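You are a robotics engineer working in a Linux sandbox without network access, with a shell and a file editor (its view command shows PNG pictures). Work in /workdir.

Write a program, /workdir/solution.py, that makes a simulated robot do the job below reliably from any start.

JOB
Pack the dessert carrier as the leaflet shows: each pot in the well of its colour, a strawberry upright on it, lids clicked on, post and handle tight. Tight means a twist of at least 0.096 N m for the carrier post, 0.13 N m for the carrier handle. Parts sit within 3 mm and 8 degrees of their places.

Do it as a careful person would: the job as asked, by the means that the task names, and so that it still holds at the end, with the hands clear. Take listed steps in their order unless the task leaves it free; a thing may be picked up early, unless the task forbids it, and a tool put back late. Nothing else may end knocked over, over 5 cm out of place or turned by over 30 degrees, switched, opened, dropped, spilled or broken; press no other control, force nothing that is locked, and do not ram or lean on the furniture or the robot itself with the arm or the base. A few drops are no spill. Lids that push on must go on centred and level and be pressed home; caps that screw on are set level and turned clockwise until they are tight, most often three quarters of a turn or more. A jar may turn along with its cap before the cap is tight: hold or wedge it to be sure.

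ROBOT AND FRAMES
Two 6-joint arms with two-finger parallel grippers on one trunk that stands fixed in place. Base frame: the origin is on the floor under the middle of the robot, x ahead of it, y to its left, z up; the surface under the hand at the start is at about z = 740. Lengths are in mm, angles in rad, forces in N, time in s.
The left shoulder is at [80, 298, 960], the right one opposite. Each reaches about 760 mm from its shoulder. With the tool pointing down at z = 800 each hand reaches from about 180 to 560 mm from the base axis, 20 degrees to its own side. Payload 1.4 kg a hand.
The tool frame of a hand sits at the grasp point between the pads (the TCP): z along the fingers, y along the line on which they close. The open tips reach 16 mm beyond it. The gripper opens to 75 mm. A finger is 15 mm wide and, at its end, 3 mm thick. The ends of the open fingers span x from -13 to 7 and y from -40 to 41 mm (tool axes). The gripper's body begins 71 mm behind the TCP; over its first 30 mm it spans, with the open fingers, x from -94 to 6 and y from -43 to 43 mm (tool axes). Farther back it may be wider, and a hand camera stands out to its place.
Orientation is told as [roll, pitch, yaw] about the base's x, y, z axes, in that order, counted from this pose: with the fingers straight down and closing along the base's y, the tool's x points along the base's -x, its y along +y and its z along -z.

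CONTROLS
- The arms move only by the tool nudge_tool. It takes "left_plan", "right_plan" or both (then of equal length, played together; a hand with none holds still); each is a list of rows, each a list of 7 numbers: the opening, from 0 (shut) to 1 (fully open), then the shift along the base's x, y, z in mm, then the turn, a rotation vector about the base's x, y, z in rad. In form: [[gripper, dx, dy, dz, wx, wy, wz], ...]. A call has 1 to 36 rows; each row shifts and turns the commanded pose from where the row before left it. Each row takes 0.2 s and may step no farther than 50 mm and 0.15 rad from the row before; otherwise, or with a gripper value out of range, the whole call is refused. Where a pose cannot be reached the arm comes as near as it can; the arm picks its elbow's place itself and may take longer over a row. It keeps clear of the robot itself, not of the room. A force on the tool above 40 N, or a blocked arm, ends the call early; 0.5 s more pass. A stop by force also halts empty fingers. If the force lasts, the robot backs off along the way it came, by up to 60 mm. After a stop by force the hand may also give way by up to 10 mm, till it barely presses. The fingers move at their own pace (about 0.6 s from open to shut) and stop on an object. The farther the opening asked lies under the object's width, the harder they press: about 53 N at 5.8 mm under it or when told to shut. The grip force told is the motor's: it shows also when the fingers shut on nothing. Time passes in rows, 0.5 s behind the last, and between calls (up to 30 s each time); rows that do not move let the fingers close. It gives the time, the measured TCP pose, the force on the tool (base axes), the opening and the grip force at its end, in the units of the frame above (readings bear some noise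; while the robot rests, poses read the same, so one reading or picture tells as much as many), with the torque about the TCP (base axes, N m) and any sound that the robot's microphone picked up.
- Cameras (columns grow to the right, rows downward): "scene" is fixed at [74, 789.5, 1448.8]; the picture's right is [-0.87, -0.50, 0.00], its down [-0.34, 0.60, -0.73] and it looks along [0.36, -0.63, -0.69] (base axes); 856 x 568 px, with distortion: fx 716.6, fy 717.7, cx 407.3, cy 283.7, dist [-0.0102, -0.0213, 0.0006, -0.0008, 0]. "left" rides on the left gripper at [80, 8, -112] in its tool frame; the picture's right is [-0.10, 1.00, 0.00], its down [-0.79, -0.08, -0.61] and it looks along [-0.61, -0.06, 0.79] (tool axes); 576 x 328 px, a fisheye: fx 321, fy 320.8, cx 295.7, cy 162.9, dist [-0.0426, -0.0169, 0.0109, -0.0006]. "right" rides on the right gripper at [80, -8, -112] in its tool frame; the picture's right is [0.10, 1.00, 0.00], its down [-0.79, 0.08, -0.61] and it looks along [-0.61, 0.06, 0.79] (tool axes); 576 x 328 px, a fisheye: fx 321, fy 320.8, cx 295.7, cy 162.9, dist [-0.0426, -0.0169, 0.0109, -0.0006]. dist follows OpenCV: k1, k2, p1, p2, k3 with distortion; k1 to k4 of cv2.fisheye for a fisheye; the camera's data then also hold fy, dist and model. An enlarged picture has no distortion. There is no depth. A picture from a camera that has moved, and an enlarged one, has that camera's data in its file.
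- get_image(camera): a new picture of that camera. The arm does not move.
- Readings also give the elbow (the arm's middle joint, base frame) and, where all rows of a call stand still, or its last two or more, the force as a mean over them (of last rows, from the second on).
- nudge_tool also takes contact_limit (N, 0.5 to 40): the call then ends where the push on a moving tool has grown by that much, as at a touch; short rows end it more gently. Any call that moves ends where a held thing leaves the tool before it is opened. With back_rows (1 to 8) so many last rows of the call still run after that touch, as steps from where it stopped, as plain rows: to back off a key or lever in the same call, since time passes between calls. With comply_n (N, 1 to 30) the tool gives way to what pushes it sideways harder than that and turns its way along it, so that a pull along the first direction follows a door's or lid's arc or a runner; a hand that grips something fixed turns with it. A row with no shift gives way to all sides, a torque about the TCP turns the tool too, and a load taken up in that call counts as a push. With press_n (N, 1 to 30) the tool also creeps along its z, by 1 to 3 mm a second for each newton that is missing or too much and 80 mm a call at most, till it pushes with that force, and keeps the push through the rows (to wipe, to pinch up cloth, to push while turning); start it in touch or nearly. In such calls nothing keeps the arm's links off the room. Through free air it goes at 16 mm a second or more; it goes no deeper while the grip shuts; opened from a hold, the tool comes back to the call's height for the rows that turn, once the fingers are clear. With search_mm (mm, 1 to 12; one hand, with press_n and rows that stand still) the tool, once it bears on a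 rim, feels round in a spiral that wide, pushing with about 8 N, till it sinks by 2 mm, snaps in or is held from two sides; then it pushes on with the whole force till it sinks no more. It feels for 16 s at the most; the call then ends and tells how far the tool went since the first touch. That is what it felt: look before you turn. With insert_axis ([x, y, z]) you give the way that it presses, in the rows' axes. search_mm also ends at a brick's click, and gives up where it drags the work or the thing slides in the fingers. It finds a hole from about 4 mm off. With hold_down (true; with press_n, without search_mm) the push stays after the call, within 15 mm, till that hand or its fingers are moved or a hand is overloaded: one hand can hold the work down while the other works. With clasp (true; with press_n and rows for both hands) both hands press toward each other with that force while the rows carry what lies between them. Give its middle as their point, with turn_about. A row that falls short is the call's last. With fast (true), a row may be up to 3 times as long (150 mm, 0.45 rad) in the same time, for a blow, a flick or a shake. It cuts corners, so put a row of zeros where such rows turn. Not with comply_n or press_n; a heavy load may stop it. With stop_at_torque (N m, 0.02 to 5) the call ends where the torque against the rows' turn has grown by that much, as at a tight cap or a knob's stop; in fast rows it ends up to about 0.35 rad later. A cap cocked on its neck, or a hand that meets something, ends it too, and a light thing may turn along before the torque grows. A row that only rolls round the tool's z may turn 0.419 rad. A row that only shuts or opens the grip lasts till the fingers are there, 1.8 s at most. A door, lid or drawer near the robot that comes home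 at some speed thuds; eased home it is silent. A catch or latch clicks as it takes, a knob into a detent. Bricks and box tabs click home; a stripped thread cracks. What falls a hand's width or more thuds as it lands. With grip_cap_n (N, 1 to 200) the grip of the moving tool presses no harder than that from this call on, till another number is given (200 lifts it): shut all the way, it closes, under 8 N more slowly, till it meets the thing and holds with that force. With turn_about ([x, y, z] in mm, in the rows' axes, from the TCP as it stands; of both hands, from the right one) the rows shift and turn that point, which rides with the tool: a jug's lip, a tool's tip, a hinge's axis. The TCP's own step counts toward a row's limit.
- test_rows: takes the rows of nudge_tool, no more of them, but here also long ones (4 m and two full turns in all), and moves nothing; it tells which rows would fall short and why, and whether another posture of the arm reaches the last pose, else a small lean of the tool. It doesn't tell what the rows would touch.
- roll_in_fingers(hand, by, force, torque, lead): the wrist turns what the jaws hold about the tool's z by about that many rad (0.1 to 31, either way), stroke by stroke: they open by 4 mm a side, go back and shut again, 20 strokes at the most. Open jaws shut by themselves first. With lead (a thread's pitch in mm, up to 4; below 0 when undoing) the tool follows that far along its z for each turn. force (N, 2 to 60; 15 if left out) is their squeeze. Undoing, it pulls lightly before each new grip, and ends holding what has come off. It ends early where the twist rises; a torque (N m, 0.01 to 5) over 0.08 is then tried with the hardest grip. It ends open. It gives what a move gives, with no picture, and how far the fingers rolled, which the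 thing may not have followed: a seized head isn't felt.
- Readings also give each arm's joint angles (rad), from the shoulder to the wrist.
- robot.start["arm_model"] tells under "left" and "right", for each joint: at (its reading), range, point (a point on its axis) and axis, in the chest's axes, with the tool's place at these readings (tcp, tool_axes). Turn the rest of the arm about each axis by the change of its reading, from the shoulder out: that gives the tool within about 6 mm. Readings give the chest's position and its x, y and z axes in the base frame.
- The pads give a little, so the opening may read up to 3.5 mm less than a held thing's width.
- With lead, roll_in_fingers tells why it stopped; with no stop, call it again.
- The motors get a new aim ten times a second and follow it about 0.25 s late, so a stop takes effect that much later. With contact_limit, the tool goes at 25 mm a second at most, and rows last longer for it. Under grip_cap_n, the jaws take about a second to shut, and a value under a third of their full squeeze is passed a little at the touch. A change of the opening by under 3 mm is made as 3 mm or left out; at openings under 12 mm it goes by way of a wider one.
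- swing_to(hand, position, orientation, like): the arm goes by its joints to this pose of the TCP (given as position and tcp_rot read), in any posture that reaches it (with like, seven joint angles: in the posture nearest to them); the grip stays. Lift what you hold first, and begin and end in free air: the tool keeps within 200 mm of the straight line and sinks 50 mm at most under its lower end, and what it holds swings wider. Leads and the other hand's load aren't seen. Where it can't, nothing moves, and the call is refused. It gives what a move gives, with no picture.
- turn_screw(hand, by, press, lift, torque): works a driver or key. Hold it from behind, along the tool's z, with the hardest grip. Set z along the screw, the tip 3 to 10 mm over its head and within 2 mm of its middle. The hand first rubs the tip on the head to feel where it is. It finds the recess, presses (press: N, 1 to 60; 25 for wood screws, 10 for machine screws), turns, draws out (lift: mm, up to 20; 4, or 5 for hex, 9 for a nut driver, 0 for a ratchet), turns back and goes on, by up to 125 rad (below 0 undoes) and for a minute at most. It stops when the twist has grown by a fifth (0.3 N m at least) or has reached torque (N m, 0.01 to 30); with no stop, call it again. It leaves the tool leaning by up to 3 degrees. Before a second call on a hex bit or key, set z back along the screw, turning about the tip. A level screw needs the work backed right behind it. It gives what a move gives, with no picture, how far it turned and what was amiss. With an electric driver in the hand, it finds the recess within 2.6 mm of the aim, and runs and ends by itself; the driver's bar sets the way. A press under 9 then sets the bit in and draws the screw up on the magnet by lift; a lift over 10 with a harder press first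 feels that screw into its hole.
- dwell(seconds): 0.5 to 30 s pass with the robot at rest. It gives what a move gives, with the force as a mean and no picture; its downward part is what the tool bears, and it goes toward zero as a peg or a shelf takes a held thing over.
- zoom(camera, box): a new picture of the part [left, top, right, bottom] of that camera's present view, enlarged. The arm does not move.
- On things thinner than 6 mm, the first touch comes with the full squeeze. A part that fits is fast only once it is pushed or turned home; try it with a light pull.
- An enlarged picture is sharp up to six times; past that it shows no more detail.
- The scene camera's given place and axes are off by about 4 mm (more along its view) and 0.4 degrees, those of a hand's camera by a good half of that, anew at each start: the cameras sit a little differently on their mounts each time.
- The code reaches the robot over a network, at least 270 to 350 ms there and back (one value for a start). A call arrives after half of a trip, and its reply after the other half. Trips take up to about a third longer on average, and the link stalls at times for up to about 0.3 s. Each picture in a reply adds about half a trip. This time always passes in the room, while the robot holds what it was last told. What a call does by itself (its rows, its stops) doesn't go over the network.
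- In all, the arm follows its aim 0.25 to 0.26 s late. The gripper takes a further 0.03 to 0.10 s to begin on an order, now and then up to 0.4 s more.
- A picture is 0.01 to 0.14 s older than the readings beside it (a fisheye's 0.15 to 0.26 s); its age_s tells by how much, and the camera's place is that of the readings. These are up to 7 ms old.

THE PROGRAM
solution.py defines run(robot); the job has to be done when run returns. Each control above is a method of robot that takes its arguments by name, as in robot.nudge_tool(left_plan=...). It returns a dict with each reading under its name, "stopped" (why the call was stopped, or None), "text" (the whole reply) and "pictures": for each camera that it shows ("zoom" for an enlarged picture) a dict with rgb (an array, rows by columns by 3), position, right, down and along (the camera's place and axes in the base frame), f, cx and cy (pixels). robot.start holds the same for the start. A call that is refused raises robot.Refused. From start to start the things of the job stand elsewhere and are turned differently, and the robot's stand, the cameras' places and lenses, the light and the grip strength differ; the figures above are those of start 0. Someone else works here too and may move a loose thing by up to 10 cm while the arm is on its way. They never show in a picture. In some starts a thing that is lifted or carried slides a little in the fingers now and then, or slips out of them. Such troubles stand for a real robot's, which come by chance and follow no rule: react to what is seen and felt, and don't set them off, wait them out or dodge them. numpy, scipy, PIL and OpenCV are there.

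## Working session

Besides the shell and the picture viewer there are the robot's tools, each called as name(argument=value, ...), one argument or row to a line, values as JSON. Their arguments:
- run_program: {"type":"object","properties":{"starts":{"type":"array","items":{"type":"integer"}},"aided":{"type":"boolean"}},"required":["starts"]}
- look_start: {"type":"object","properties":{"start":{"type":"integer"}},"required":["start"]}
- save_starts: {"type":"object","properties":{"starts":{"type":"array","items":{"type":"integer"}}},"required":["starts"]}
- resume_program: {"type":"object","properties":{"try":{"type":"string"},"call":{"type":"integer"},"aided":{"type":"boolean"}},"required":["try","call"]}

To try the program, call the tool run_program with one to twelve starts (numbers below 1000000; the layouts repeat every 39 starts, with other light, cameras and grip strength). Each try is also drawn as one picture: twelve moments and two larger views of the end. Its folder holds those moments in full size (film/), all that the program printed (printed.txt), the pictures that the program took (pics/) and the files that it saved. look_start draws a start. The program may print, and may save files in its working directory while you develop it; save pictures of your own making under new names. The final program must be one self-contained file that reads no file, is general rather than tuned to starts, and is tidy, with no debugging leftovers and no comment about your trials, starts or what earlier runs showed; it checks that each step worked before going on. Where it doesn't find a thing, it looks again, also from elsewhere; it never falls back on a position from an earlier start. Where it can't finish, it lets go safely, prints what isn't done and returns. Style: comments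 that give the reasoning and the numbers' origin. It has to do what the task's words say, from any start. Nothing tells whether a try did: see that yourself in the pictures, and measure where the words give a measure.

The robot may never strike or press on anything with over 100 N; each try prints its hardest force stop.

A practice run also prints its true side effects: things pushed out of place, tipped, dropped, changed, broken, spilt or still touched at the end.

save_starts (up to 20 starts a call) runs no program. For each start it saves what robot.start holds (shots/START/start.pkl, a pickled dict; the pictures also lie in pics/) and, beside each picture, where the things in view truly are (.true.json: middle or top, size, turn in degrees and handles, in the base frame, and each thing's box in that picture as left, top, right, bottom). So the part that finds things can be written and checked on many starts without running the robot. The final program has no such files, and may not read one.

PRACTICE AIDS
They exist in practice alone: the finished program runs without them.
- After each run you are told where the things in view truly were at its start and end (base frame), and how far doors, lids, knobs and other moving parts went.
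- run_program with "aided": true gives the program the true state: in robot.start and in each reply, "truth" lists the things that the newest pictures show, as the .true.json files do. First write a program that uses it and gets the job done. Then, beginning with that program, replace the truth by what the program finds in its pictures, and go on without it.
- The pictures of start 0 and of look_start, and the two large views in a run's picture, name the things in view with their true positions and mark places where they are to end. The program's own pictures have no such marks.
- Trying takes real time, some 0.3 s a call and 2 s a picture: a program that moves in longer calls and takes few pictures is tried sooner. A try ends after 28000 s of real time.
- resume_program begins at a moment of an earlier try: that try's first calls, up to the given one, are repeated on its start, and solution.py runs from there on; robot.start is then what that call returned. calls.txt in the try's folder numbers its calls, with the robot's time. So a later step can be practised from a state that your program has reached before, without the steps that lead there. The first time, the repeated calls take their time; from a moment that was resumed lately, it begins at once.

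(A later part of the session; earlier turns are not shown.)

```bash
cd /workdir && sed -n 1,250p src/f_hands.py
```

```text
# ------------------------------------------------------------------ handling

LEANS = np.array([-0.33, -0.18, 0.0, 0.13, 0.26, 0.4, 0.55, 0.7, 0.8, 0.89, 0.96, 1.08])
LEAN_COSTS = 8 * (LEANS - 0.26) ** 2  # a slight lean gives the best view and the most room behind the fingers
YAWS = np.linspace(0, 2 * np.pi, 36, endpoint=False)


class Grip(NamedTuple):
    """How a kind of thing is held, in mm and N."""
    low: float      # the finger tips' height over its underside
    depth: float    # the tool's z at which its axis crosses the pads
    width: float
    opening: float  # of the fingers on their way to it
    force: float
    yaws: tuple = tuple(YAWS)
    aside: float = 0.0  # from its axis to the pads, away from the camera


GRIPS = {BASE: Grip(18.5, 10, 8, 30, 200), POST: Grip(70, 3, 18, 44, 40), PACK: Grip(51, 4, 54, 75, 30),
         **dict.fromkeys(POTS.values(), Grip(32, 4, 54, 75, 20)), BERRY: Grip(6, 10, 27, 39, 4),
         LID: Grip(2.5, 11, 61, 75, 12), DISC: Grip(6.5, 9, 32, 56, 40),
         HANDLE: Grip(27, 7, 20, 42, 40, (0, np.pi)), LAID_HANDLE: Grip(3, 8, 17.5, 38, 40, (0, np.pi), 26)}
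# Where to try next when a part does not go into its hole: each try covers about 1.3 mm round itself.
PECKS = [np.zeros(3)] + [radius * heading((k + radius / 4) * np.pi / 3) for radius in (2.0, 3.8) for k in range(6)]
HAND_LENGTH = WRIST + TCP_FROM_WRIST[2]
LOOK_BACK = 70.0  # from this far back along the fingers the camera sees all of a thing and what is round it
# Lookouts (azimuth, reach, lean, turn) that cover an arm's half of the table, and others for a second look.
# The first shows the slab's corner, and the last what lies close to the slab.
LOOKOUTS = [(0.0, 190, 0, 1.3), (0.75, 200), (0.4, 330, 0.22), (-0.15, 340, 0.22), (-0.05, 190), (-0.75, 250), (-0.3, 210, 0, -1.1)]
OTHER_LOOKOUTS = [(0.3, 200, 0, -1.5), (1.2, 260), (0.9, 380, 0.2, -1.0), (0.1, 400, 0.2, 1.0),
                  (-0.2, 400, 0.2, -1.0), (-0.7, 400, 0.25), (-0.9, 330, 0.1, 1.2)]
BLOCKED = 100.0  # a cost that rules a pose out
TOUCH = 2.0  # N; enough to overcome the joints' uneven friction, and far under the 7 N that dents fruit


def grasp(grip, yaw, lean):
    """The tool's pose in the frame of an upright thing."""
    axes = hand_axes(yaw, lean)
    tips = finger(0, 1)[0] @ axes.T
    return pose(-axes @ [2.0, 0, grip.depth] * [1, 1, 0] + UP * (grip.low - tips[:, 2].min()) + grip.aside * heading(yaw), axes)


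def grasps(grip, yaws):
    return np.array([[grasp(grip, yaw, lean) for yaw in yaws] for lean in LEANS])


def backed(tool, distance):
    return tool @ pose((0, 0, -distance))


def raised(tools, height):
    return pose(UP * height) @ tools


def load_points(kind, hold):
    return apply(hold, np.vstack([body.points[::4] for body in kind.solids]))


class Hands(World):
    """Planning, and moving things from place to place."""

    def rate(self, arm, tools, opening, columns, way):
        """The cost of working at each of some poses; way(tools) lists the poses on the way there."""
        path = np.stack([tools, *way(tools)], -3)
        q = arm.solve(path)
        room = arm.room(q).min(-1)
        cost, fine = np.full(room.shape, BLOCKED), room > 0
        if fine.any():
            clear = self.clearance(arm, q[fine], hand_points(opening), columns).min(-1)
            cost[fine] = (np.where(clear > 2.5, (np.maximum(16 - clear, 0) / 7) ** 2, BLOCKED)
                          + (np.maximum(0.3 - room[fine], 0) / 0.25) ** 2 + 0.15 * q[fine][:, 0, ROLL] ** 2)
        return cost

    def hovering(self, arm, tools):
        """Where to look from before a grasp: further back, leaning no more than 0.55, the camera in front of the slab."""
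        excess = np.maximum(np.arcsin(-tools[..., 2, 0]) - 0.55, 0)
        hover = backed(tools, LOOK_BACK + HAND_LENGTH)
        hover[..., :3, :3] = hover[..., :3, :3] @ turns(1, excess)
        hover = backed(hover, -HAND_LENGTH)
        hover[..., 2, 3] += HAND_LENGTH * excess
        hover[..., 0, 3] += np.maximum(self.slab[0, 3] + SLAB_FRONT + 8 - (hover @ arm.mount)[..., 0, 3], 0)
        return hover

    def stacked(self, frame):
        """What is packed in the same well as a place: it lies between the fingers, and is no obstacle."""
        return [thing for thing in self.packed if norm(thing.seat[:2, 3]) > 20 > norm((thing.frame - frame)[:2, 3])]

    def rate_pick(self, arm, thing, tools):
        hover = self.hovering(arm, tools)
        costs = self.rate(arm, tools, GRIPS[thing.kind].opening, self.columns([thing, *self.stacked(thing.frame)]),
                          lambda t: [backed(t, 24), backed(t, 50), hover, raised(t, 35)])
        cameras = hover @ arm.mount
        _, down, along = np.einsum("...ji,...j->i...", cameras[..., :3, :3], thing.middle() - cameras[..., :3, 3])
        return costs + 0.02 * abs(hover - backed(tools, LOOK_BACK))[..., 0, 3] + BLOCKED * (down / along < -0.42)

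    def rate_put(self, arm, kind, target, tools, entry):
        return self.rate(arm, tools, GRIPS[kind].width + 9, self.columns(self.stacked(target)),
                         lambda t: [backed(t, 25), backed(t, 50), raised(t, entry / 2), raised(t, entry + 14)])

    @staticmethod
    def bulk(arm):
        """Points on the hand and on what it holds."""
        points = hand_points(max(arm.opening, arm.width))
        return np.vstack([points, load_points(arm.held.kind, arm.held.hold)]) if arm.held else points

    def roomy(self, arm, tool, clear):
        q = arm.solve(tool)
        return arm.room(q) > 0 and self.clearance(arm, q, self.bulk(arm), self.columns([arm.held])) > clear

    def travel(self, arm, goal, speed=46.0):
        """Go to a pose, rising on the way as far as it takes to stay clear of everything."""
        start, points, columns, best = arm.tool(), self.bulk(arm), self.columns([arm.held]), None
        for height in (0, 830, 865, 900, 940, 980, 1020):
            up, over = arm.above(start, height), arm.above(goal, height)
            legs = [arm.line(start, up), arm.sweep(arm.solve(up), arm.solve(over)), arm.line(over, goal)]
            clear = self.clearance(arm, np.vstack(legs), points, columns)
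            gone = np.r_[0, np.cumsum(norm(np.diff(arm.tool(np.vstack(legs))[:, :3, 3], axis=0)))]
            # Close quarters at either end can't be helped; away from the ends the hand needs 26 mm.
            short = (np.minimum(26, np.minimum(clear[0] + 0.12 * gone, clear[-1] + 0.12 * (gone[-1] - gone))) - clear).max()
            if best is None or short < best[0] - 1:
                best = short, legs
            if short < 3:
                break
        say("travel", arm.name, height, round(best[0], 1), goal[:3, 3])  # DEV
        arm.parked = False
        if not arm.glide(*best[1], speed=speed):
            raise Trouble(f"the {arm.name} arm was stopped on its way: {arm.reply['stopped']}")

    def lookout(self, arm, azimuth, reach, lean=0.0, turn=0.0):
        """A pose high over the table; azimuth and turn count outward from straight ahead."""
        return pose(arm.root * [1, 1, 0] + reach * heading(-arm.side * azimuth) + 1020 * UP,
                    hand_axes(-arm.side * (azimuth + turn), lean))

    def park(self, *arms):
        for arm in arms:
            if not arm.parked:
                self.travel(arm, self.lookout(arm, 0.5, 220))
                arm.parked = True

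    def use(self, arm):
        self.park(*(other for other in self.arms if other is not arm))

    # -- finding things

    def scan(self, arm, places):
        self.use(arm)
        views = []
        for place in places:
            self.travel(arm, self.lookout(arm, *place))
            views.append(arm.look())
        return views

    def survey(self):
        """Look the table over, calibrate cameras and arms on the base, and map the things."""
        for arm in self.arms:
            arm.opening = OPEN
        views = []
        for arm in self.arms:
            views += self.scan(arm, LOOKOUTS)
            arm.calibrate_mount(views[-len(LOOKOUTS):][2:5])
        spotted = self.spot_base(views)
        for arm in self.arms * (not spotted):
            views += self.scan(arm, OTHER_LOOKOUTS)
        spotted = spotted or self.spot_base(views)
        if not spotted:
            raise Trouble("the carrier base is not to be seen")
        self.base = Thing(BASE, max(spotted, key=lambda one: one[0])[1], 0)
        for _, frame, view in spotted:
            self.calibrate_on(view, frame)
        self.base.frame = calibrate(self.arms, self.base.frame)
        for arm in self.arms:
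            self.use(arm)
            for turn, height, lean in ((-1.1, 1050, 0.3), (0, 1020, 0.25), (1.1, 1050, 0.3), (0, 1080, 0.0)):
                goal = self.eyeing(arm, self.base.frame[:3, 3], turn, height, lean)
                if goal is not None:
                    self.travel(arm, goal)
                    views.append(arm.look())
                    self.calibrate_on(views[-1], self.base.frame)
                    self.base.frame = calibrate(self.arms, self.base.frame)
        for view in views:
            view.frame = view.arm.tool(view.q) @ view.arm.mount
            self.note_bare(view)
        self.sight_slab(views[0], views[len(LOOKOUTS)])
        for view in views:
            keep("survey", view)  # DEV
            self.observe(view)
        self.map_scenery()
        say("world", [(t.kind.name[:4], *map(int, t.frame[:3, 3]), t.trust) for t in self.sighted], self.base.frame[:2, 3])  # DEV

    def sight_slab(self, *views):
        """The calibration leaves the whole map up to 2 cm off, so find the slab in it.

        The robot keeps clear of the slab by its readings, so it counts as no further back than it is told.
        """
        fits = [Fit(lambda x, view=view: [(view, inv(view.frame) @ nudged(pose(), x), [SLAB], [])], np.zeros(6),
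                    [20, 20, 2, 1e-3, 1e-3, 1e-3], (24, 12, 6, 3, 2)) for view in views]
        say("slab", [(round(fit.support, 2), fit.count, fit.x[:3]) for fit in fits])  # DEV
        self.slab = pose((max(np.mean([fit.x[0] if fit.support > 0.5 else 15 for fit in fits]), 0), 0, 0))

    def eyeing(self, arm, point, turn, height, lean):
        """A pose with the camera at a height and a point in clear view; None if there is none within reach."""
        azimuth = np.arctan2(*(point - arm.root)[1::-1])
        for more in np.arange(0, 0.8, 0.1):
            axes = hand_axes(azimuth + turn * (1 - more), lean + more)
            ray = axes @ [-0.35, 0, 1]  # passes between the picture's edge and the finger tips
            tool = pose(point + ray * (height - point[2]) / ray[2] - axes @ arm.mount[:3, 3], axes)
            if self.roomy(arm, tool, 25) and tool[2, 3] > 880:
                return tool
        return None

    @staticmethod
    def spot_base(views, least=0.6):
        for view in views:
            view.frame = view.arm.tool(view.q) @ view.arm.mount
        return [(*found, view) for view in views for found in BASE.spot(view, least)[:1]]

    def calibrate_on(self, view, guess):
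        if norm(guess[:2, 3] - self.base.frame[:2, 3]) < 80:
            yaw = yaw_of(self.base.frame)
            guess = upright(*guess[:2, 3], yaw=yaw + wrap(yaw_of(guess) - yaw, BASE.period))
            fit = locate(view, BASE, guess, (20, 20, 0.15, 0.15), (12, 8, 5, 3, 2))
            say("cal", view.arm.name, round(fit.support, 2), fit.count, gap(fit.frame, self.base.frame) * DEG)  # DEV
            if fit.support > 0.5 and fit.count > 100:
                note_sighting(view, fit.frame, fit.cover)
                self.note_wells(view, fit.frame)

    def search(self, kind):
        """The things of a kind on the table; if none is known, look round, and then from elsewhere."""
        for places in (LOOKOUTS, OTHER_LOOKOUTS):
            for arm in sorted(self.arms, key=lambda one: one.parked):
                for place in places:
                    if not self.loose(kind):
                        self.observe(*self.scan(arm, [place]))
        if not self.loose(kind):
            raise Trouble(f"no {kind.name} is to be seen")
        return self.loose(kind)

    def fit_base(self, view, unsure=None):
        """Fit the base, with all that is surely packed on it, to a view."""
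        parts, to_camera, guess = [], inv(view.frame), self.base.frame
        for thing in [self.base] + [thing for thing in self.packed if thing is not unsure]:
            # Whatever stands on the base and overlaps it in the picture is in front of it.
            point = thing.middle() if thing is not self.base else 2 * guess[:3, 3] - view.frame[:3, 3]
            screens = self.screens(view, point, 1.5 * thing.kind.radius, [thing, self.base])
            parts.append((inv(guess) @ thing.frame, thing.kind.bodies, placed(screens, inv(thing.frame)) + thing.kind.own_screens))
        fit = Fit(lambda x: [(view, to_camera @ nudged(guess, x) @ seat, *rest) for seat, *rest in parts],
                  np.zeros(6), [4, 4, 3, 0.008, 0.008, 0.03])
        fit.frame, fit.good = nudged(guess, fit.x), fit.support > 0.4 and fit.count >= 30
        say("base", round(fit.support, 2), fit.count, fit.x * DEG, np.sqrt(np.diag(fit.cover)) * DEG)  # DEV
        keep("base", view, fit.frame, [(t.kind.name, t.seat) for t in self.packed], view.arm.held and (view.arm.held.kind.name, view.arm.held.hold), fit.seen)  # DEV
```

```bash
cd /workdir && sed -n 250,480p src/f_hands.py
```

```text
        keep("base", view, fit.frame, [(t.kind.name, t.seat) for t in self.packed], view.arm.held and (view.arm.held.kind.name, view.arm.held.hold), fit.seen)  # DEV
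        return fit

    def sight_base(self, view, unsure=None):
        """The base's pose as this very view has it, so that the arm's errors cancel in what is aimed at it."""
        fit = self.fit_base(view, unsure)
        if not fit.good:
            raise Trouble("the carrier base is not where it was")
        self.base.latest = fit.frame
        self.move_base(upright(*fit.frame[:2, 3], yaw=yaw_of(fit.frame)))
        self.note_wells(view, fit.frame)
        return fit.frame

    def resurvey(self):
        """Look the table over anew; the base too may have been moved."""
        views = [view for arm in self.arms for view in self.scan(arm, LOOKOUTS)]
        before, fits = self.base.frame, []
        for frame, view in [(before, view) for view in views] + [found[1:] for found in self.spot_base(views, 0.3)]:
            self.move_base(upright(*frame[:2, 3], yaw=yaw_of(before) + wrap(yaw_of(frame) - yaw_of(before), BASE.period)))
            fits.append(self.fit_base(view))
        best = max(fits, key=lambda fit: fit.good * fit.count * fit.support)
        self.move_base(upright(*best.frame[:2, 3], yaw=yaw_of(best.frame)) if best.good else before)
        for view in views:
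            self.observe(view)

    def sight_held(self, view):
        """Measure how the thing sits in the hand: the pads centre it, but it may shift and tip between them."""
        thing, to_camera = view.arm.held, inv(view.arm.mount)

        def hold(x):
            return nudged(pose(), x) @ thing.hold

        fit = Fit(lambda x: [(view, to_camera @ hold(x), thing.kind.bodies, thing.kind.own_screens)], np.zeros(6),
                  [2, 0.6, 2, 0.01, 0.03, 0.01])
        say("held", thing.kind.name, round(fit.support, 2), fit.count, fit.x * DEG, np.sqrt(np.diag(fit.cover)) * DEG)  # DEV
        keep("held " + thing.kind.name, view, hold(fit.x), fit.seen)  # DEV
        if fit.support > 0.4:
            thing.hold = hold(fit.x)

    # -- taking and putting

    def take(self, arm, thing, shape):
        """Take hold of a thing at the tool pose `shape` in its frame; False if it is not where it was thought."""
        self.use(arm)
        arm.opening, planned = GRIPS[thing.kind].opening, thing.frame
        self.travel(arm, self.hovering(arm, planned @ shape))
        view = arm.look()
        keep("hover " + thing.kind.name, view, thing.frame)  # DEV
        if thing in self.sighted:
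            self.observe(view)
            if thing.view is not view:
                fit = self.sight(view, thing, (6, 1.5, 0.005, 0.1))
                say("unspotted", round(fit.support, 2), fit.count)  # DEV
                if not proven(thing.kind, fit):
                    self.forget(thing)
                    return False
                thing.latest = fit.frame
            thing.frame = thing.latest
        else:
            self.sight_base(view, thing)
        say("hover", thing.kind.name, gap(thing.frame, planned) * DEG)  # DEV
        if norm(gap(thing.frame, planned)[:2]) > 12:
            return False
        if not self.reach_for(arm, thing, shape, (3, 2, 0.005, 0.03)):
            self.move(arm, self.hovering(arm, thing.frame @ shape), 20)
            return False
        self.forget(thing)
        return True

    def reach_for(self, arm, thing, shape, spread, screens=()):
        """Close in on a thing, look again from just in front of it unless the slab hides it, and shut the fingers."""
        self.move(arm, backed(thing.frame @ shape, 24), 20)
        view, grip = arm.look(), GRIPS[thing.kind]
        eye, rim = view.frame[:3, 3], apply(thing.frame, lathe([(thing.kind.radius, 0)]))
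        if eye[0] > self.slab[0, 3] + SLAB_FRONT or not placed([SLAB], self.slab)[0].covers(eye, rim).any():
            fit = self.sight(view, thing, spread, screens)
            keep("near " + thing.kind.name, view, fit.frame, fit.seen)  # DEV
            say("near", round(fit.support, 2), fit.count, fit.x * DEG)  # DEV
            if fit.support < 0.35:
                return False
            thing.frame = fit.frame
        if grip.opening - grip.width < 18:
            arm.settle(backed(thing.frame @ shape, 18), within=1.5, tilt=0.03, height=4)
        self.move(arm, thing.frame @ shape, 12)
        miss = arm.settle(thing.frame @ shape, within=1.5, tilt=0.03, height=1.2)
        arm.rest()
        arm.grip(0, grip.force)
        thing.hold = inv(arm.tool()) @ thing.frame
        off = apply(thing.hold, UP * (grip.low + 5))[1]
        say("grip", thing.kind.name, arm.width, arm.squeeze, round(off, 1), miss * DEG)  # DEV
        if not -7 < arm.width - grip.width < 4:
            arm.grip(grip.opening)
            return False
        thing.hold[1, 3] -= off  # the pads have centred it
        arm.held = thing
        return True

    def move(self, arm, goal, speed):
        if not arm.glide(arm.line(arm.tool(), goal), speed=speed):
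            raise Trouble(f"the {arm.name} arm was stopped: {arm.reply['stopped']}")

    def lift(self, arm, height=35):
        self.move(arm, raised(arm.tool(), height), 12)
        self.check_hold(arm)

    @staticmethod
    def check_hold(arm):
        if arm.width < GRIPS[arm.held.kind].width - 7:
            raise Trouble(f"the {arm.held.kind.name} slipped out")

    @staticmethod
    def put_poses(thing, target, yaws=YAWS):
        return np.array([target @ upright(0, 0, 0, yaw) @ inv(thing.hold) for yaw in yaws])

    @staticmethod
    def height_over(arm, target):
        return (arm.tool() @ arm.held.hold)[2, 3] - target[2, 3]

    def lower(self, arm, target, entry=0.0, within=2.0):
        """Set the held thing down at a pose; `entry` mm above it, it has to find a hole to within so many mm."""
        point, place = arm.held.hold[:3, 3], target[:3, 3]
        self.move(arm, raised(target @ inv(arm.held.hold), entry + 6), 14)
        for offset in PECKS:
            arm.aim(point, place + offset + UP * entry, within)
            if not arm.dip(point, place[2] + max(entry - 6, -0.5), TOUCH):
                raise Trouble(f"the {arm.held.kind.name} met something on its way down")
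            say("dip", offset[:2], gap(arm.tool() @ arm.held.hold, target) * DEG, arm.force)  # DEV
            # Hanging on the rim it reads up to 2.5 mm lower than it is, as the fingers and the links give.
            if not entry or self.height_over(arm, target) < entry - 3.8:
                break
            arm.dip(point, place[2] + entry + 5)
        else:
            raise Trouble(f"the {arm.held.kind.name} does not go into its place")
        if entry > 6:
            heights = np.linspace(self.height_over(arm, target), -0.5, int(entry / 6) + 3)[1:]
            path = np.array([arm.sunk(point, place + UP * height) for height in heights])
            if not arm.follow(path, False, arm.push(path[-1], TOUCH, point)):
                raise Trouble(f"the {arm.held.kind.name} met something on its way down")
            say("lower", gap(arm.tool() @ arm.held.hold, target) * DEG, arm.force)  # DEV
        self.check_hold(arm)

    def let_go(self, arm, back=50):
        thing, arm.held = arm.held, None
        thing.frame = arm.tool() @ thing.hold
        arm.rest()
        arm.grip(min(arm.width + (8 if thing.kind is BERRY else 12), OPEN))
        self.move(arm, backed(arm.tool(), back), 16)
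        return thing

    def free_places(self, radius, avoid=()):
        """Grid points where the table is bare and nothing stands within a radius."""
        free = cv2.distanceTransform(self.table_top().astype(np.uint8), cv2.DIST_L2, 5) * GRID_STEP > radius + 6
        for one in self.columns() + list(avoid):
            free &= beside(GRID, one) > radius + 24
        return GRID[free]

    def put_down(self, arm, towards=None, avoid=()):
        """Set the held thing on a free part of the table, within easy reach of an arm."""
        thing = arm.held
        places = self.free_places(thing.kind.radius, avoid)
        reach = [norm(places - one.root[:2]) for one in (arm, towards or arm)]
        cost = abs(reach[1] - 380) + 2 * np.maximum(reach[0] - 480, 0) + 0.2 * norm(places - arm.tool()[:2, 3])
        shapes = grasps(GRIPS[thing.kind], GRIPS[thing.kind].yaws[::1 + 2 * (not thing.kind.period)])
        while len(places):
            target = upright(*places[cost.argmin()])
            rates = self.rate_put(arm, thing.kind, target, self.put_poses(thing, target), 10)
            for k in np.argsort(rates)[:9 if thing.kind.period else 1]:
                frame = target @ upright(0, 0, 0, YAWS[k])
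                if rates[k] < 2.5 and self.rate_pick(towards or arm, thing, frame @ shapes).min() < 2.5:
                    self.travel(arm, raised(frame @ inv(thing.hold), 22))
                    self.check_hold(arm)
                    self.sight_held(arm.look())
                    self.lower(arm, frame)
                    self.let_go(arm)
                    thing.frame, thing.trust, thing.doubt = upright(*thing.frame[:2, 3], yaw=yaw_of(thing.frame)), 2.5, 3
                    self.sighted.append(thing)
                    return
            far = norm(places - target[:2, 3]) > 35
            places, cost = places[far], cost[far]
        raise Trouble(f"there is no room to put the {thing.kind.name} down")

    def choose(self, costs, shapes, thing):
        """The arm and the grasp that cost least; costs go by arm, lean and yaw."""
        k, lean, yaw = np.unravel_index(costs.argmin(), costs.shape)
        say("plan", thing.kind.name, thing.frame[:3, 3], round(costs.min(), 1), k, LEANS[lean], yaw)  # DEV
        if costs.min() >= BLOCKED:
            raise Trouble(f"the {thing.kind.name} is out of reach")
        return self.arms[k], shapes[lean, yaw]

    def fetch(self, kind, uses=0.0, chosen=None):
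        """Pick up a thing of a kind, or the chosen one; uses[arm, lean] is the cost of the work that it is wanted for.

        What can't be picked up in a way that does for the work is first put down in a better place.
        """
        shapes = grasps(GRIPS[kind], GRIPS[kind].yaws)
        direct = (uses + np.tile(LEAN_COSTS, (2, 1)))[..., None]
        staged = np.full(direct.shape, direct.min() + 4) + LEAN_COSTS[:, None] / 8
        for _ in range(8):
            things = [one for one in self.sighted + self.packed if one is chosen] if chosen else self.search(kind)
            if not things:
                break
            picks = np.array([[self.rate_pick(arm, one, one.frame @ shapes) for arm in self.arms] for one in things])
            best = (picks + np.minimum(direct, staged)).min((1, 2, 3)).argmin()
            thing, pick = things[best], picks[best]
            if pick.min() >= BLOCKED and not chosen:
                self.make_room(thing)
                continue
            at_once = (pick + direct).min() <= (pick + staged).min()
            arm, shape = self.choose(pick + (direct if at_once else staged), shapes, thing)
            if self.take(arm, thing, shape):
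                self.packed = [one for one in self.packed if one is not thing]
                self.lift(arm)
                if at_once:
                    return arm
                self.put_down(arm, self.arms[direct.min((1, 2)).argmin()])
        raise Trouble(f"the {kind.name} could not be picked up")

    def light_things(self):
        return self.loose(PACK, *POTS.values(), BERRY, LID)

    def make_room(self, thing):
        """Set the nearest neighbour of a thing aside; if there is none, the sighting itself is likely false."""
        apart = {one: norm((one.frame - thing.frame)[:2, 3]) for one in self.light_things() if one.kind is not thing.kind}
        other = min(apart, key=apart.get, default=None)
        if other is None or apart[other] > 150:
            self.forget(thing)
        else:
            self.put_down(self.fetch(other.kind, chosen=other), avoid=[column(Body(lathe([(130, 0)], thing.frame[:3, 3])))])
```

```bash
cd /workdir && cat src/g_job.py src/h_run.py
```

```text
# ------------------------------------------------------------------- the job

class Fitting(NamedTuple):
    """How a part goes on, in mm: its seat's height in the base's frame, and heights above that seat."""
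    seat: float
    clear: float   # to pass over what it goes onto
    entry: float   # where it meets the rim of its hole
    within: float  # how exactly it has to be aimed there
    slack: float = 3.0  # how far from its seat it may be seen afterwards


FITTINGS = {POST: Fitting(PLATE_TOP, 12, 12, 0.7), PACK: Fitting(PLATE_TOP, 121, POST_SHOULDER, 1.0),
            **dict.fromkeys(POTS.values(), Fitting(PLATE_TOP, 12.3, 9.4, 1.5)),
            BERRY: Fitting(PLATE_TOP + FLUFF_TOP, 8.5, 0, 0.9, 2.2), LID: Fitting(PLATE_TOP + 55, 27, 0, 0.8),
            DISC: Fitting(106.3, 29, 29, 0.7, 7), HANDLE: Fitting(124.3, 12, 12, 0.7)}
# N m: half as much again as the job asks, since the joints' friction blurs the reading.
TWIST = {POST: 0.17, HANDLE: 0.2}
BASE_WEIGHT = 7.5  # N


def strokes(costs):
    """From the costs of the poses at YAWS: the cost and the angle of the best clockwise stroke from each."""
    worst = np.maximum.accumulate([np.roll(costs, k, axis=-1) for k in range(19)])[1:]
    scores = np.moveaxis(worst, 0, -1) + 0.3 * np.arange(17, -1, -1)
    return scores.min(-1), YAWS[scores.argmin(-1) + 1]


class Packer(Hands):
    """The steps of the leaflet."""

    def base_site(self):
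        """The shift that brings the base within easy reach of both arms, the ground it sweeps, and what lies there."""
        centre, *plan = column(self.base.solids()[0])
        taken = ~self.table_top() & (norm(GRID - centre) < 420) & (beside(GRID, (centre, *plan)) > 14)
        light = self.light_things()
        for thing in light:
            taken &= norm(GRID - thing.frame[:2, 3]) > thing.kind.radius + 16
        points = np.vstack([[thing.frame[:2, 3] for thing in light] or np.zeros((0, 2)), GRID[taken]])
        needed = np.r_[[thing.kind.radius + 12 for thing in light], np.full(taken.sum(), 6)]
        needed = np.minimum(needed, beside(points, (centre, *plan)) - 2)  # what is close already may stay so
        best = np.inf, None
        for shift in sorted(around(240)[::3, ::3].reshape(-1, 2), key=norm):
            reach = np.array([norm(centre + shift - arm.root[:2]) for arm in self.arms])
            # Beyond 470 mm an arm can't give the handle half a turn; each thing moved is some risk.
            cost = ((np.maximum(reach - 450, 0) / 60) ** 2).sum() + 20 * (reach.min() > 470) + 1.5 * shift.any() + norm(shift) / 200
            if cost < best[0]:
                swept = [(centre + share * shift, *plan) for share in np.linspace(0, 1, 8)]
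                met = np.min([beside(points, one) for one in swept], 0) < needed
                if not met[len(light):].any() and cost + 1.5 * met.sum() < best[0]:
                    best = cost + 1.5 * met.sum(), (shift, swept, list(itertools.compress(light, met)))
        say("site", round(best[0], 1), centre, best[1][0], [t.kind.name for t in best[1][2]])  # DEV
        return best[1]

    def draw_base_near(self):
        """If the base stands too far off, clear its way and carry it by its stud, just off the table."""
        shapes = grasps(GRIPS[BASE], YAWS)
        for _ in range(10):
            shift, swept, in_way = self.base_site()
            if not shift.any():
                return
            if in_way:
                self.put_down(self.fetch(in_way[0].kind, chosen=in_way[0]), avoid=swept)
                continue
            tools, goal = self.base.frame @ shapes, shifted(self.base.frame, [*shift, 0])
            costs = np.array([self.rate_pick(arm, self.base, tools)
                              + self.rate(arm, goal @ shapes, OPEN / 2, self.columns([self.base]), lambda t: [backed(t, 60)])
                              for arm in self.arms])
            arm, shape = self.choose(costs + LEAN_COSTS[:, None], shapes, self.base)
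            if self.take(arm, self.base, shape):
                start, end = arm.tool(), shifted(arm.tool(), [*shift, 0])
                stations = [start, raised(start, 10), raised(end, 10), end]
                path = np.vstack([arm.q, arm.q, *(arm.line(*leg) for leg in itertools.pairwise(stations))])
                path = np.vstack([path, path[-1], path[-1]])
                borne = np.minimum(np.arange(len(path)), np.arange(len(path))[::-1]).clip(0, 3) / 3
                bear = [arm.push(q, -BASE_WEIGHT * share, self.base.hold[:3, 3]) for q, share in zip(path, borne)]
                done = arm.follow(path, False, bear)
                say("carried", done, gap(arm.tool(), end) * DEG, arm.force, arm.width)  # DEV
                self.let_go(arm, 70)
                self.move_base(upright(*self.base.frame[:2, 3], yaw=yaw_of(self.base.frame)))
                self.sight_base(arm.look())
        raise Trouble("the carrier base could not be brought within reach")

    def rate_seat(self, arm, kind, seat, tools):
        """The cost of putting a part on its seat from each of some poses, and of its first turn if it has a thread."""
        costs = self.rate_put(arm, kind, self.base.frame @ seat, tools, FITTINGS[kind].clear)
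        return strokes(costs)[0] if kind in TWIST else costs

    def uses(self, kind, seat):
        tools = self.base.frame @ seat @ grasps(GRIPS[kind], YAWS)
        return np.array([self.rate_seat(arm, kind, seat, tools).min(1) for arm in self.arms])

    def best_turn(self, arm, kind, seat, tools):
        """Which of the poses at YAWS is best for putting a part on its seat."""
        # Most of the base is in view when the camera looks inward over the well.
        costs = self.rate_seat(arm, kind, seat, tools) - 0.01 * (tools[:, :3, 0] @ self.base.frame[:3, :3] @ (seat[:3, 3] * [1, 1, 0]))
        say("put", round(costs.min(), 1), costs.argmin())  # DEV
        if costs.min() > BLOCKED - 1:
            raise Trouble(f"the place of the {kind.name} is out of reach")
        return costs.argmin()

    def sight_under(self, view, thing):
        """The base's pose for the work with a part; the disc hides it, so there the sighting before has to do."""
        return self.base.latest if thing.kind is DISC else self.sight_base(view, thing)

    def present(self, arm, seat):
        """Bring the held part over its seat and measure both; gives the pose to put it in."""
        thing, target = arm.held, self.base.frame @ seat
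        tools = self.put_poses(thing, target)
        k = self.best_turn(arm, thing.kind, seat, tools)
        hover = raised(tools[k], FITTINGS[thing.kind].clear + 16)
        self.travel(arm, hover if thing.kind is DISC else self.overlooking(arm, hover, target))
        self.check_hold(arm)
        view = arm.look()
        self.sight_held(view)
        target = self.sight_under(view, thing) @ seat @ upright(0, 0, 0, YAWS[k])
        hover = raised(target @ inv(thing.hold), FITTINGS[thing.kind].clear + 14)
        if norm(gap(hover, arm.tool())[:2]) > 4:
            self.move(arm, hover, 25)
        return target

    def rehearse(self, kind, seat, uses):
        """Sight the base with an empty hand from where the part will be put on; that arm alone is then fit for it."""
        k, lean = np.unravel_index((uses + LEAN_COSTS).argmin(), uses.shape)
        arm, tools = self.arms[k], self.base.frame @ seat @ grasps(GRIPS[kind], YAWS)[lean]
        self.use(arm)
        arm.opening = OPEN
        hover = raised(tools[self.best_turn(arm, kind, seat, tools)], FITTINGS[kind].clear + 16)
        self.travel(arm, self.overlooking(arm, hover, self.base.frame))
        self.sight_base(arm.look())
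        uses[1 - k] = BLOCKED

    def overlooking(self, arm, tool, target):
        """The pose drawn back toward its camera's side until the camera sees the base under the target."""
        foot, back = np.r_[target[:2, 3], TABLE + PLATE_TOP], tool[:3, 0] * [1, 1, 0]
        for _ in range(10):
            _, down, along = apply(inv(tool @ arm.mount), foot)
            further = shifted(tool, 10 * back / norm(back))
            if down / along > -0.33 or not self.roomy(arm, further, 12):
                break
            tool = further
        return tool

    def release(self, arm, seat):
        """Let go of a part at its seat, and see that it has come to rest there."""
        thing = self.let_go(arm, 60)
        thing.seat = seat @ upright(0, 0, 0, yaw_of(thing.frame) - yaw_of(self.base.frame))
        thing.frame = self.base.frame @ thing.seat
        self.packed.append(thing)
        if thing.kind in TWIST:
            return
        view = arm.look()
        base = self.sight_under(view, thing)
        thing.frame = base @ thing.seat
        fit = self.sight(view, thing, (3, 2, 0.01, 0))
        miss = gap(inv(base) @ fit.frame, thing.seat)
        say("CHECK", thing.kind.name, round(fit.support, 2), fit.count, miss * DEG)  # DEV
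        keep("check " + thing.kind.name, view, fit.frame, fit.seen)  # DEV
        if fit.support < 0.3:
            self.packed.remove(thing)
            raise Trouble(f"the {thing.kind.name} has not stayed in its place")
        if norm(miss[:2]) > FITTINGS[thing.kind].slack or miss[2] > 5:
            thing.seat = shifted(thing.seat, miss[:3])
            self.move_base(self.base.frame)
            raise Trouble(f"the {thing.kind.name} is not well in its place")

    def put_in(self, kind, at=(0, 0)):
        """Put a part on its seat: the one in hand or askew there from a try before, or else one from the table."""
        fitting = FITTINGS[kind]
        seat = pose((*at[:2], fitting.seat))
        arm = next((arm for arm in self.arms if arm.held), None)
        if arm is None:
            askew = next((one for one in self.packed if one.kind is kind and norm((one.seat - seat)[:2, 3]) < 30), None)
            uses = self.uses(kind, seat)
            if kind is DISC:
                self.rehearse(kind, seat, uses)
            arm = self.fetch(kind, uses, askew)
        target = self.present(arm, seat)
        self.lower(arm, target, fitting.entry, fitting.within)
        if kind is LID:
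            self.press(arm, target)
        if kind in TWIST:
            self.start_thread(arm, target)
        self.release(arm, seat)

    def press(self, arm, target):
        point = arm.held.hold[:3, 3]
        for force in (5, 8, 11, 14, 18, 22, 26):
            q = arm.dipped(point, apply(arm.tool(), point)[2] - 1)
            arm.follow([q, q], False, arm.push(q, force, point))
            say("press", force, gap(arm.tool() @ arm.held.hold, target) * DEG, arm.force, arm.width)  # DEV
            if "click" in arm.reply["text"]:
                break

    def turn(self, arm, target, push):
        """Turn the held part clockwise as far as the arm goes; gives the angle at which it came tight, if it did."""
        thing = arm.held
        now = arm.tool() @ thing.hold
        target = pose((*target[:2, 3], now[2, 3] - 0.3), target[:3, :3]) @ upright(0, 0, 0, yaw_of(now) - yaw_of(target))
        angle = strokes(self.rate(arm, self.put_poses(thing, target), GRIPS[thing.kind].width + 9, self.columns([thing]),
                                  lambda t: [backed(t, 25), backed(t, 60)]))[1][0]
        path = arm.solve(self.put_poses(thing, target, -np.linspace(0, angle, int(angle / 0.088) + 2)[1:]))
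        done = arm.follow(path, False, [arm.push(q, push, thing.hold[:3, 3]) for q in path], stop_at_torque=TWIST[thing.kind])
        say("turn", round(np.degrees(angle)), done, gap(arm.tool() @ thing.hold, target) * DEG, arm.force, arm.torque, arm.width, arm.reply[arm.name + "_torque"], (arm.command - arm.q) * 1e3)  # DEV
        return np.inf if done else abs(gap(arm.tool() @ thing.hold, target)[5])

    def start_thread(self, arm, target):
        self.turn(arm, target, 4)
        before = self.height_over(arm, target)
        point = arm.held.hold[:3, 3]
        arm.follow([arm.dipped(point, target[2, 3] + before + 7)] * 2, False)
        say("pull", round(before, 1), round(self.height_over(arm, target), 1), arm.force)  # DEV
        if self.height_over(arm, target) > before + 4.5:
            raise Trouble(f"the {arm.held.kind.name} has not caught its thread")

    def tighten(self, kind):
        """Turn a part on, stroke by stroke, until it has come tight and a fresh stroke finds it so at once."""
        thing = next(one for one in self.packed if one.kind is kind)
        shapes, angles = grasps(GRIPS[kind], YAWS), [np.inf]
        for _ in range(24):
            costs = np.array([strokes(self.rate_pick(arm, thing, thing.frame @ shapes))[0] for arm in self.arms])
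            arm, shape = self.choose(costs + LEAN_COSTS[:, None] + BLOCKED * ~np.isin(YAWS, GRIPS[kind].yaws), shapes, thing)
            if self.take(arm, thing, shape):
                angles.append(self.turn(arm, thing.frame, TOUCH))
                self.let_go(arm, 40)
                thing.seat = pose(thing.seat[:3, 3]) @ upright(0, 0, 0, yaw_of(thing.frame) - yaw_of(self.base.frame))
                self.move_base(self.base.frame)
                if angles[-2] < np.inf and angles[-1] < 0.45:
                    return
        raise Trouble(f"the {kind.name} does not come tight")

    def stand_handle(self):
        """The handle lies on its side. One hand holds it up by its bar's end, and the other takes it from the top."""
        giver = self.fetch(LAID_HANDLE)
        taker = self.arms[giver is self.arms[0]]
        self.sight_held(giver.look())
        hold = giver.held.hold @ HANDLE_LYING
        # The taker's fingers widen away from its camera, so the camera goes to the giver's end of the bar.
        shape = grasp(GRIPS[HANDLE], np.pi * (inv(hold)[0, 3] > 0), 0.0)
        meeting = self.meeting({giver: inv(hold), taker: shape})
        self.travel(giver, meeting @ inv(hold))
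        self.check_hold(giver)
        handle = Thing(HANDLE, giver.tool() @ hold, 0)
        taker.opening = GRIPS[HANDLE].opening
        self.travel(taker, backed(handle.frame @ shape, 140))
        self.move(taker, backed(handle.frame @ shape, LOOK_BACK), 25)
        fingers = placed(hand_screens(giver.width), giver.tool())
        view = taker.look()
        fit = locate(view, HANDLE, handle.frame, (4, 4, 0.02, 0.02), (14, 8, 4, 2), fingers)
        say("offer", round(fit.support, 2), fit.count, fit.x * DEG)  # DEV
        keep("offer", view, fit.frame, fit.seen)  # DEV
        handle.frame = fit.frame
        if not self.reach_for(taker, handle, shape, (2, 2, 0.01, 0.02), fingers):
            raise Trouble("the handle could not be passed from hand to hand")
        self.let_go(giver, 110)
        self.park(giver)
        self.kinds[self.kinds.index(LAID_HANDLE)] = HANDLE
        self.put_down(taker, self.arms[self.uses(HANDLE, pose(UP * FITTINGS[HANDLE].seat)).min(1).argmin()])

    def meeting(self, shapes):
        """A pose in the air that both arms can hold, each from its own side."""
        axes = np.array([rot(yaw * UP) @ rot([roll, 0, 0]) @ rot([0, pitch, 0]) for yaw in YAWS[::2]
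                         for roll in np.arange(-1.2, 1.3, 0.3) for pitch in (-0.5, -0.25, 0, 0.25, 0.5)])
        frames = np.array([pose((x, y, z), one) for x in (300, 360, 420) for y in (-80, 0, 80) for z in (950, 1000) for one in axes])
        room, apart = np.inf, 0
        for arm, shape in shapes.items():
            for back in (0, 140):
                room = np.minimum(room, arm.room(arm.solve(backed(frames @ shape, back))))
            apart = apart - arm.side * (frames @ shape @ pose(-TCP_FROM_WRIST))[:, 1, 3]
        score = 2.5 * np.minimum(room, 0.3) + np.minimum(apart - 200, 0) / 300 + 0.1 * frames[:, 2, 2]
        for k in np.argsort(-score)[:200]:
            if room[k] > 0 and all(self.roomy(arm, frames[k] @ shape, 29) for arm, shape in shapes.items()):
                say("meeting", frames[k], room[k], apart[k])  # DEV
                return frames[k]
        raise Trouble("the hands can't meet")

    def steps(self):
        """The leaflet's steps in their order, each with what it is to bring about."""
        def in_well(kind, colour):
            return lambda: self.put_in(kind, self.well(colour))

        return [("find the parts", self.survey),
                ("bring the base within reach", self.draw_base_near),
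                ("put the post on", lambda: self.put_in(POST)),
                ("tighten the post", lambda: self.tighten(POST)),
                ("put the cool pack over the post", lambda: self.put_in(PACK)),
                *((f"put the {colour} pot in its well", in_well(POTS[colour], colour)) for colour in FLAVOURS),
                *((f"put a strawberry on the {colour} pot", in_well(BERRY, colour)) for colour in FLAVOURS),
                *((f"click a lid onto the {colour} pot", in_well(LID, colour)) for colour in FLAVOURS),
                ("put the keeper disc on", lambda: self.put_in(DISC)),
                ("stand the handle up", self.stand_handle),
                ("put the handle on", lambda: self.put_in(HANDLE)),
                ("tighten the handle", lambda: self.tighten(HANDLE)),
                ("draw the hands back", lambda: self.park(*self.arms))]

    def withdraw(self, keep_hold):
        """Get the hands clear after a step has failed; a part in hand is kept, or set down on the table."""
        for arm in self.arms:
            if arm.held and arm.width < GRIPS[arm.held.kind].width - 7:
                arm.held = None
            if arm.held in (self.base, *self.packed) and arm.held:
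                self.let_go(arm)
            if arm.tool()[2, 3] < 950:
                self.move(arm, arm.above(arm.tool(), 960), 14)
            if arm.held and not (keep_hold and arm.held.kind in (POST, PACK, *POTS.values(), BERRY, LID, HANDLE)):
                self.use(arm)
                self.put_down(arm)

    def attempt(self, step):
        """Do a step, with a fresh look at everything before each new try; gives the last trouble if it fails."""
        trouble = None
        for tried in range(TRIES):
            try:
                if tried:
                    self.withdraw(keep_hold=tried % 2)
                if tried and self.base:
                    self.resurvey()
                step()
                return None
            except (Trouble, self.robot.Refused) as error:
                trouble = error
                say("TROUBLE", error)  # DEV
                print("T", len(LOG.L), error)  # DEV
        return trouble


TRIES = 5


def run(robot):
    packer = Packer(robot)
    steps = packer.steps()
    steps = dev_steps(packer, steps)  # DEV
    for index, (_, step) in enumerate(steps):
        trouble = packer.attempt(step)
        checkpoint(packer, _)  # DEV
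        if trouble:
            try:
                packer.withdraw(keep_hold=False)
                packer.park(*packer.arms)
            except (Trouble, robot.Refused) as error:
                print(f"The hands could not be drawn back: {error}.")
            print(f"Stopped because {trouble}. Not done: {'; '.join(name for name, _ in steps[index:])}.")
            return
    print("The carrier is packed.")
```

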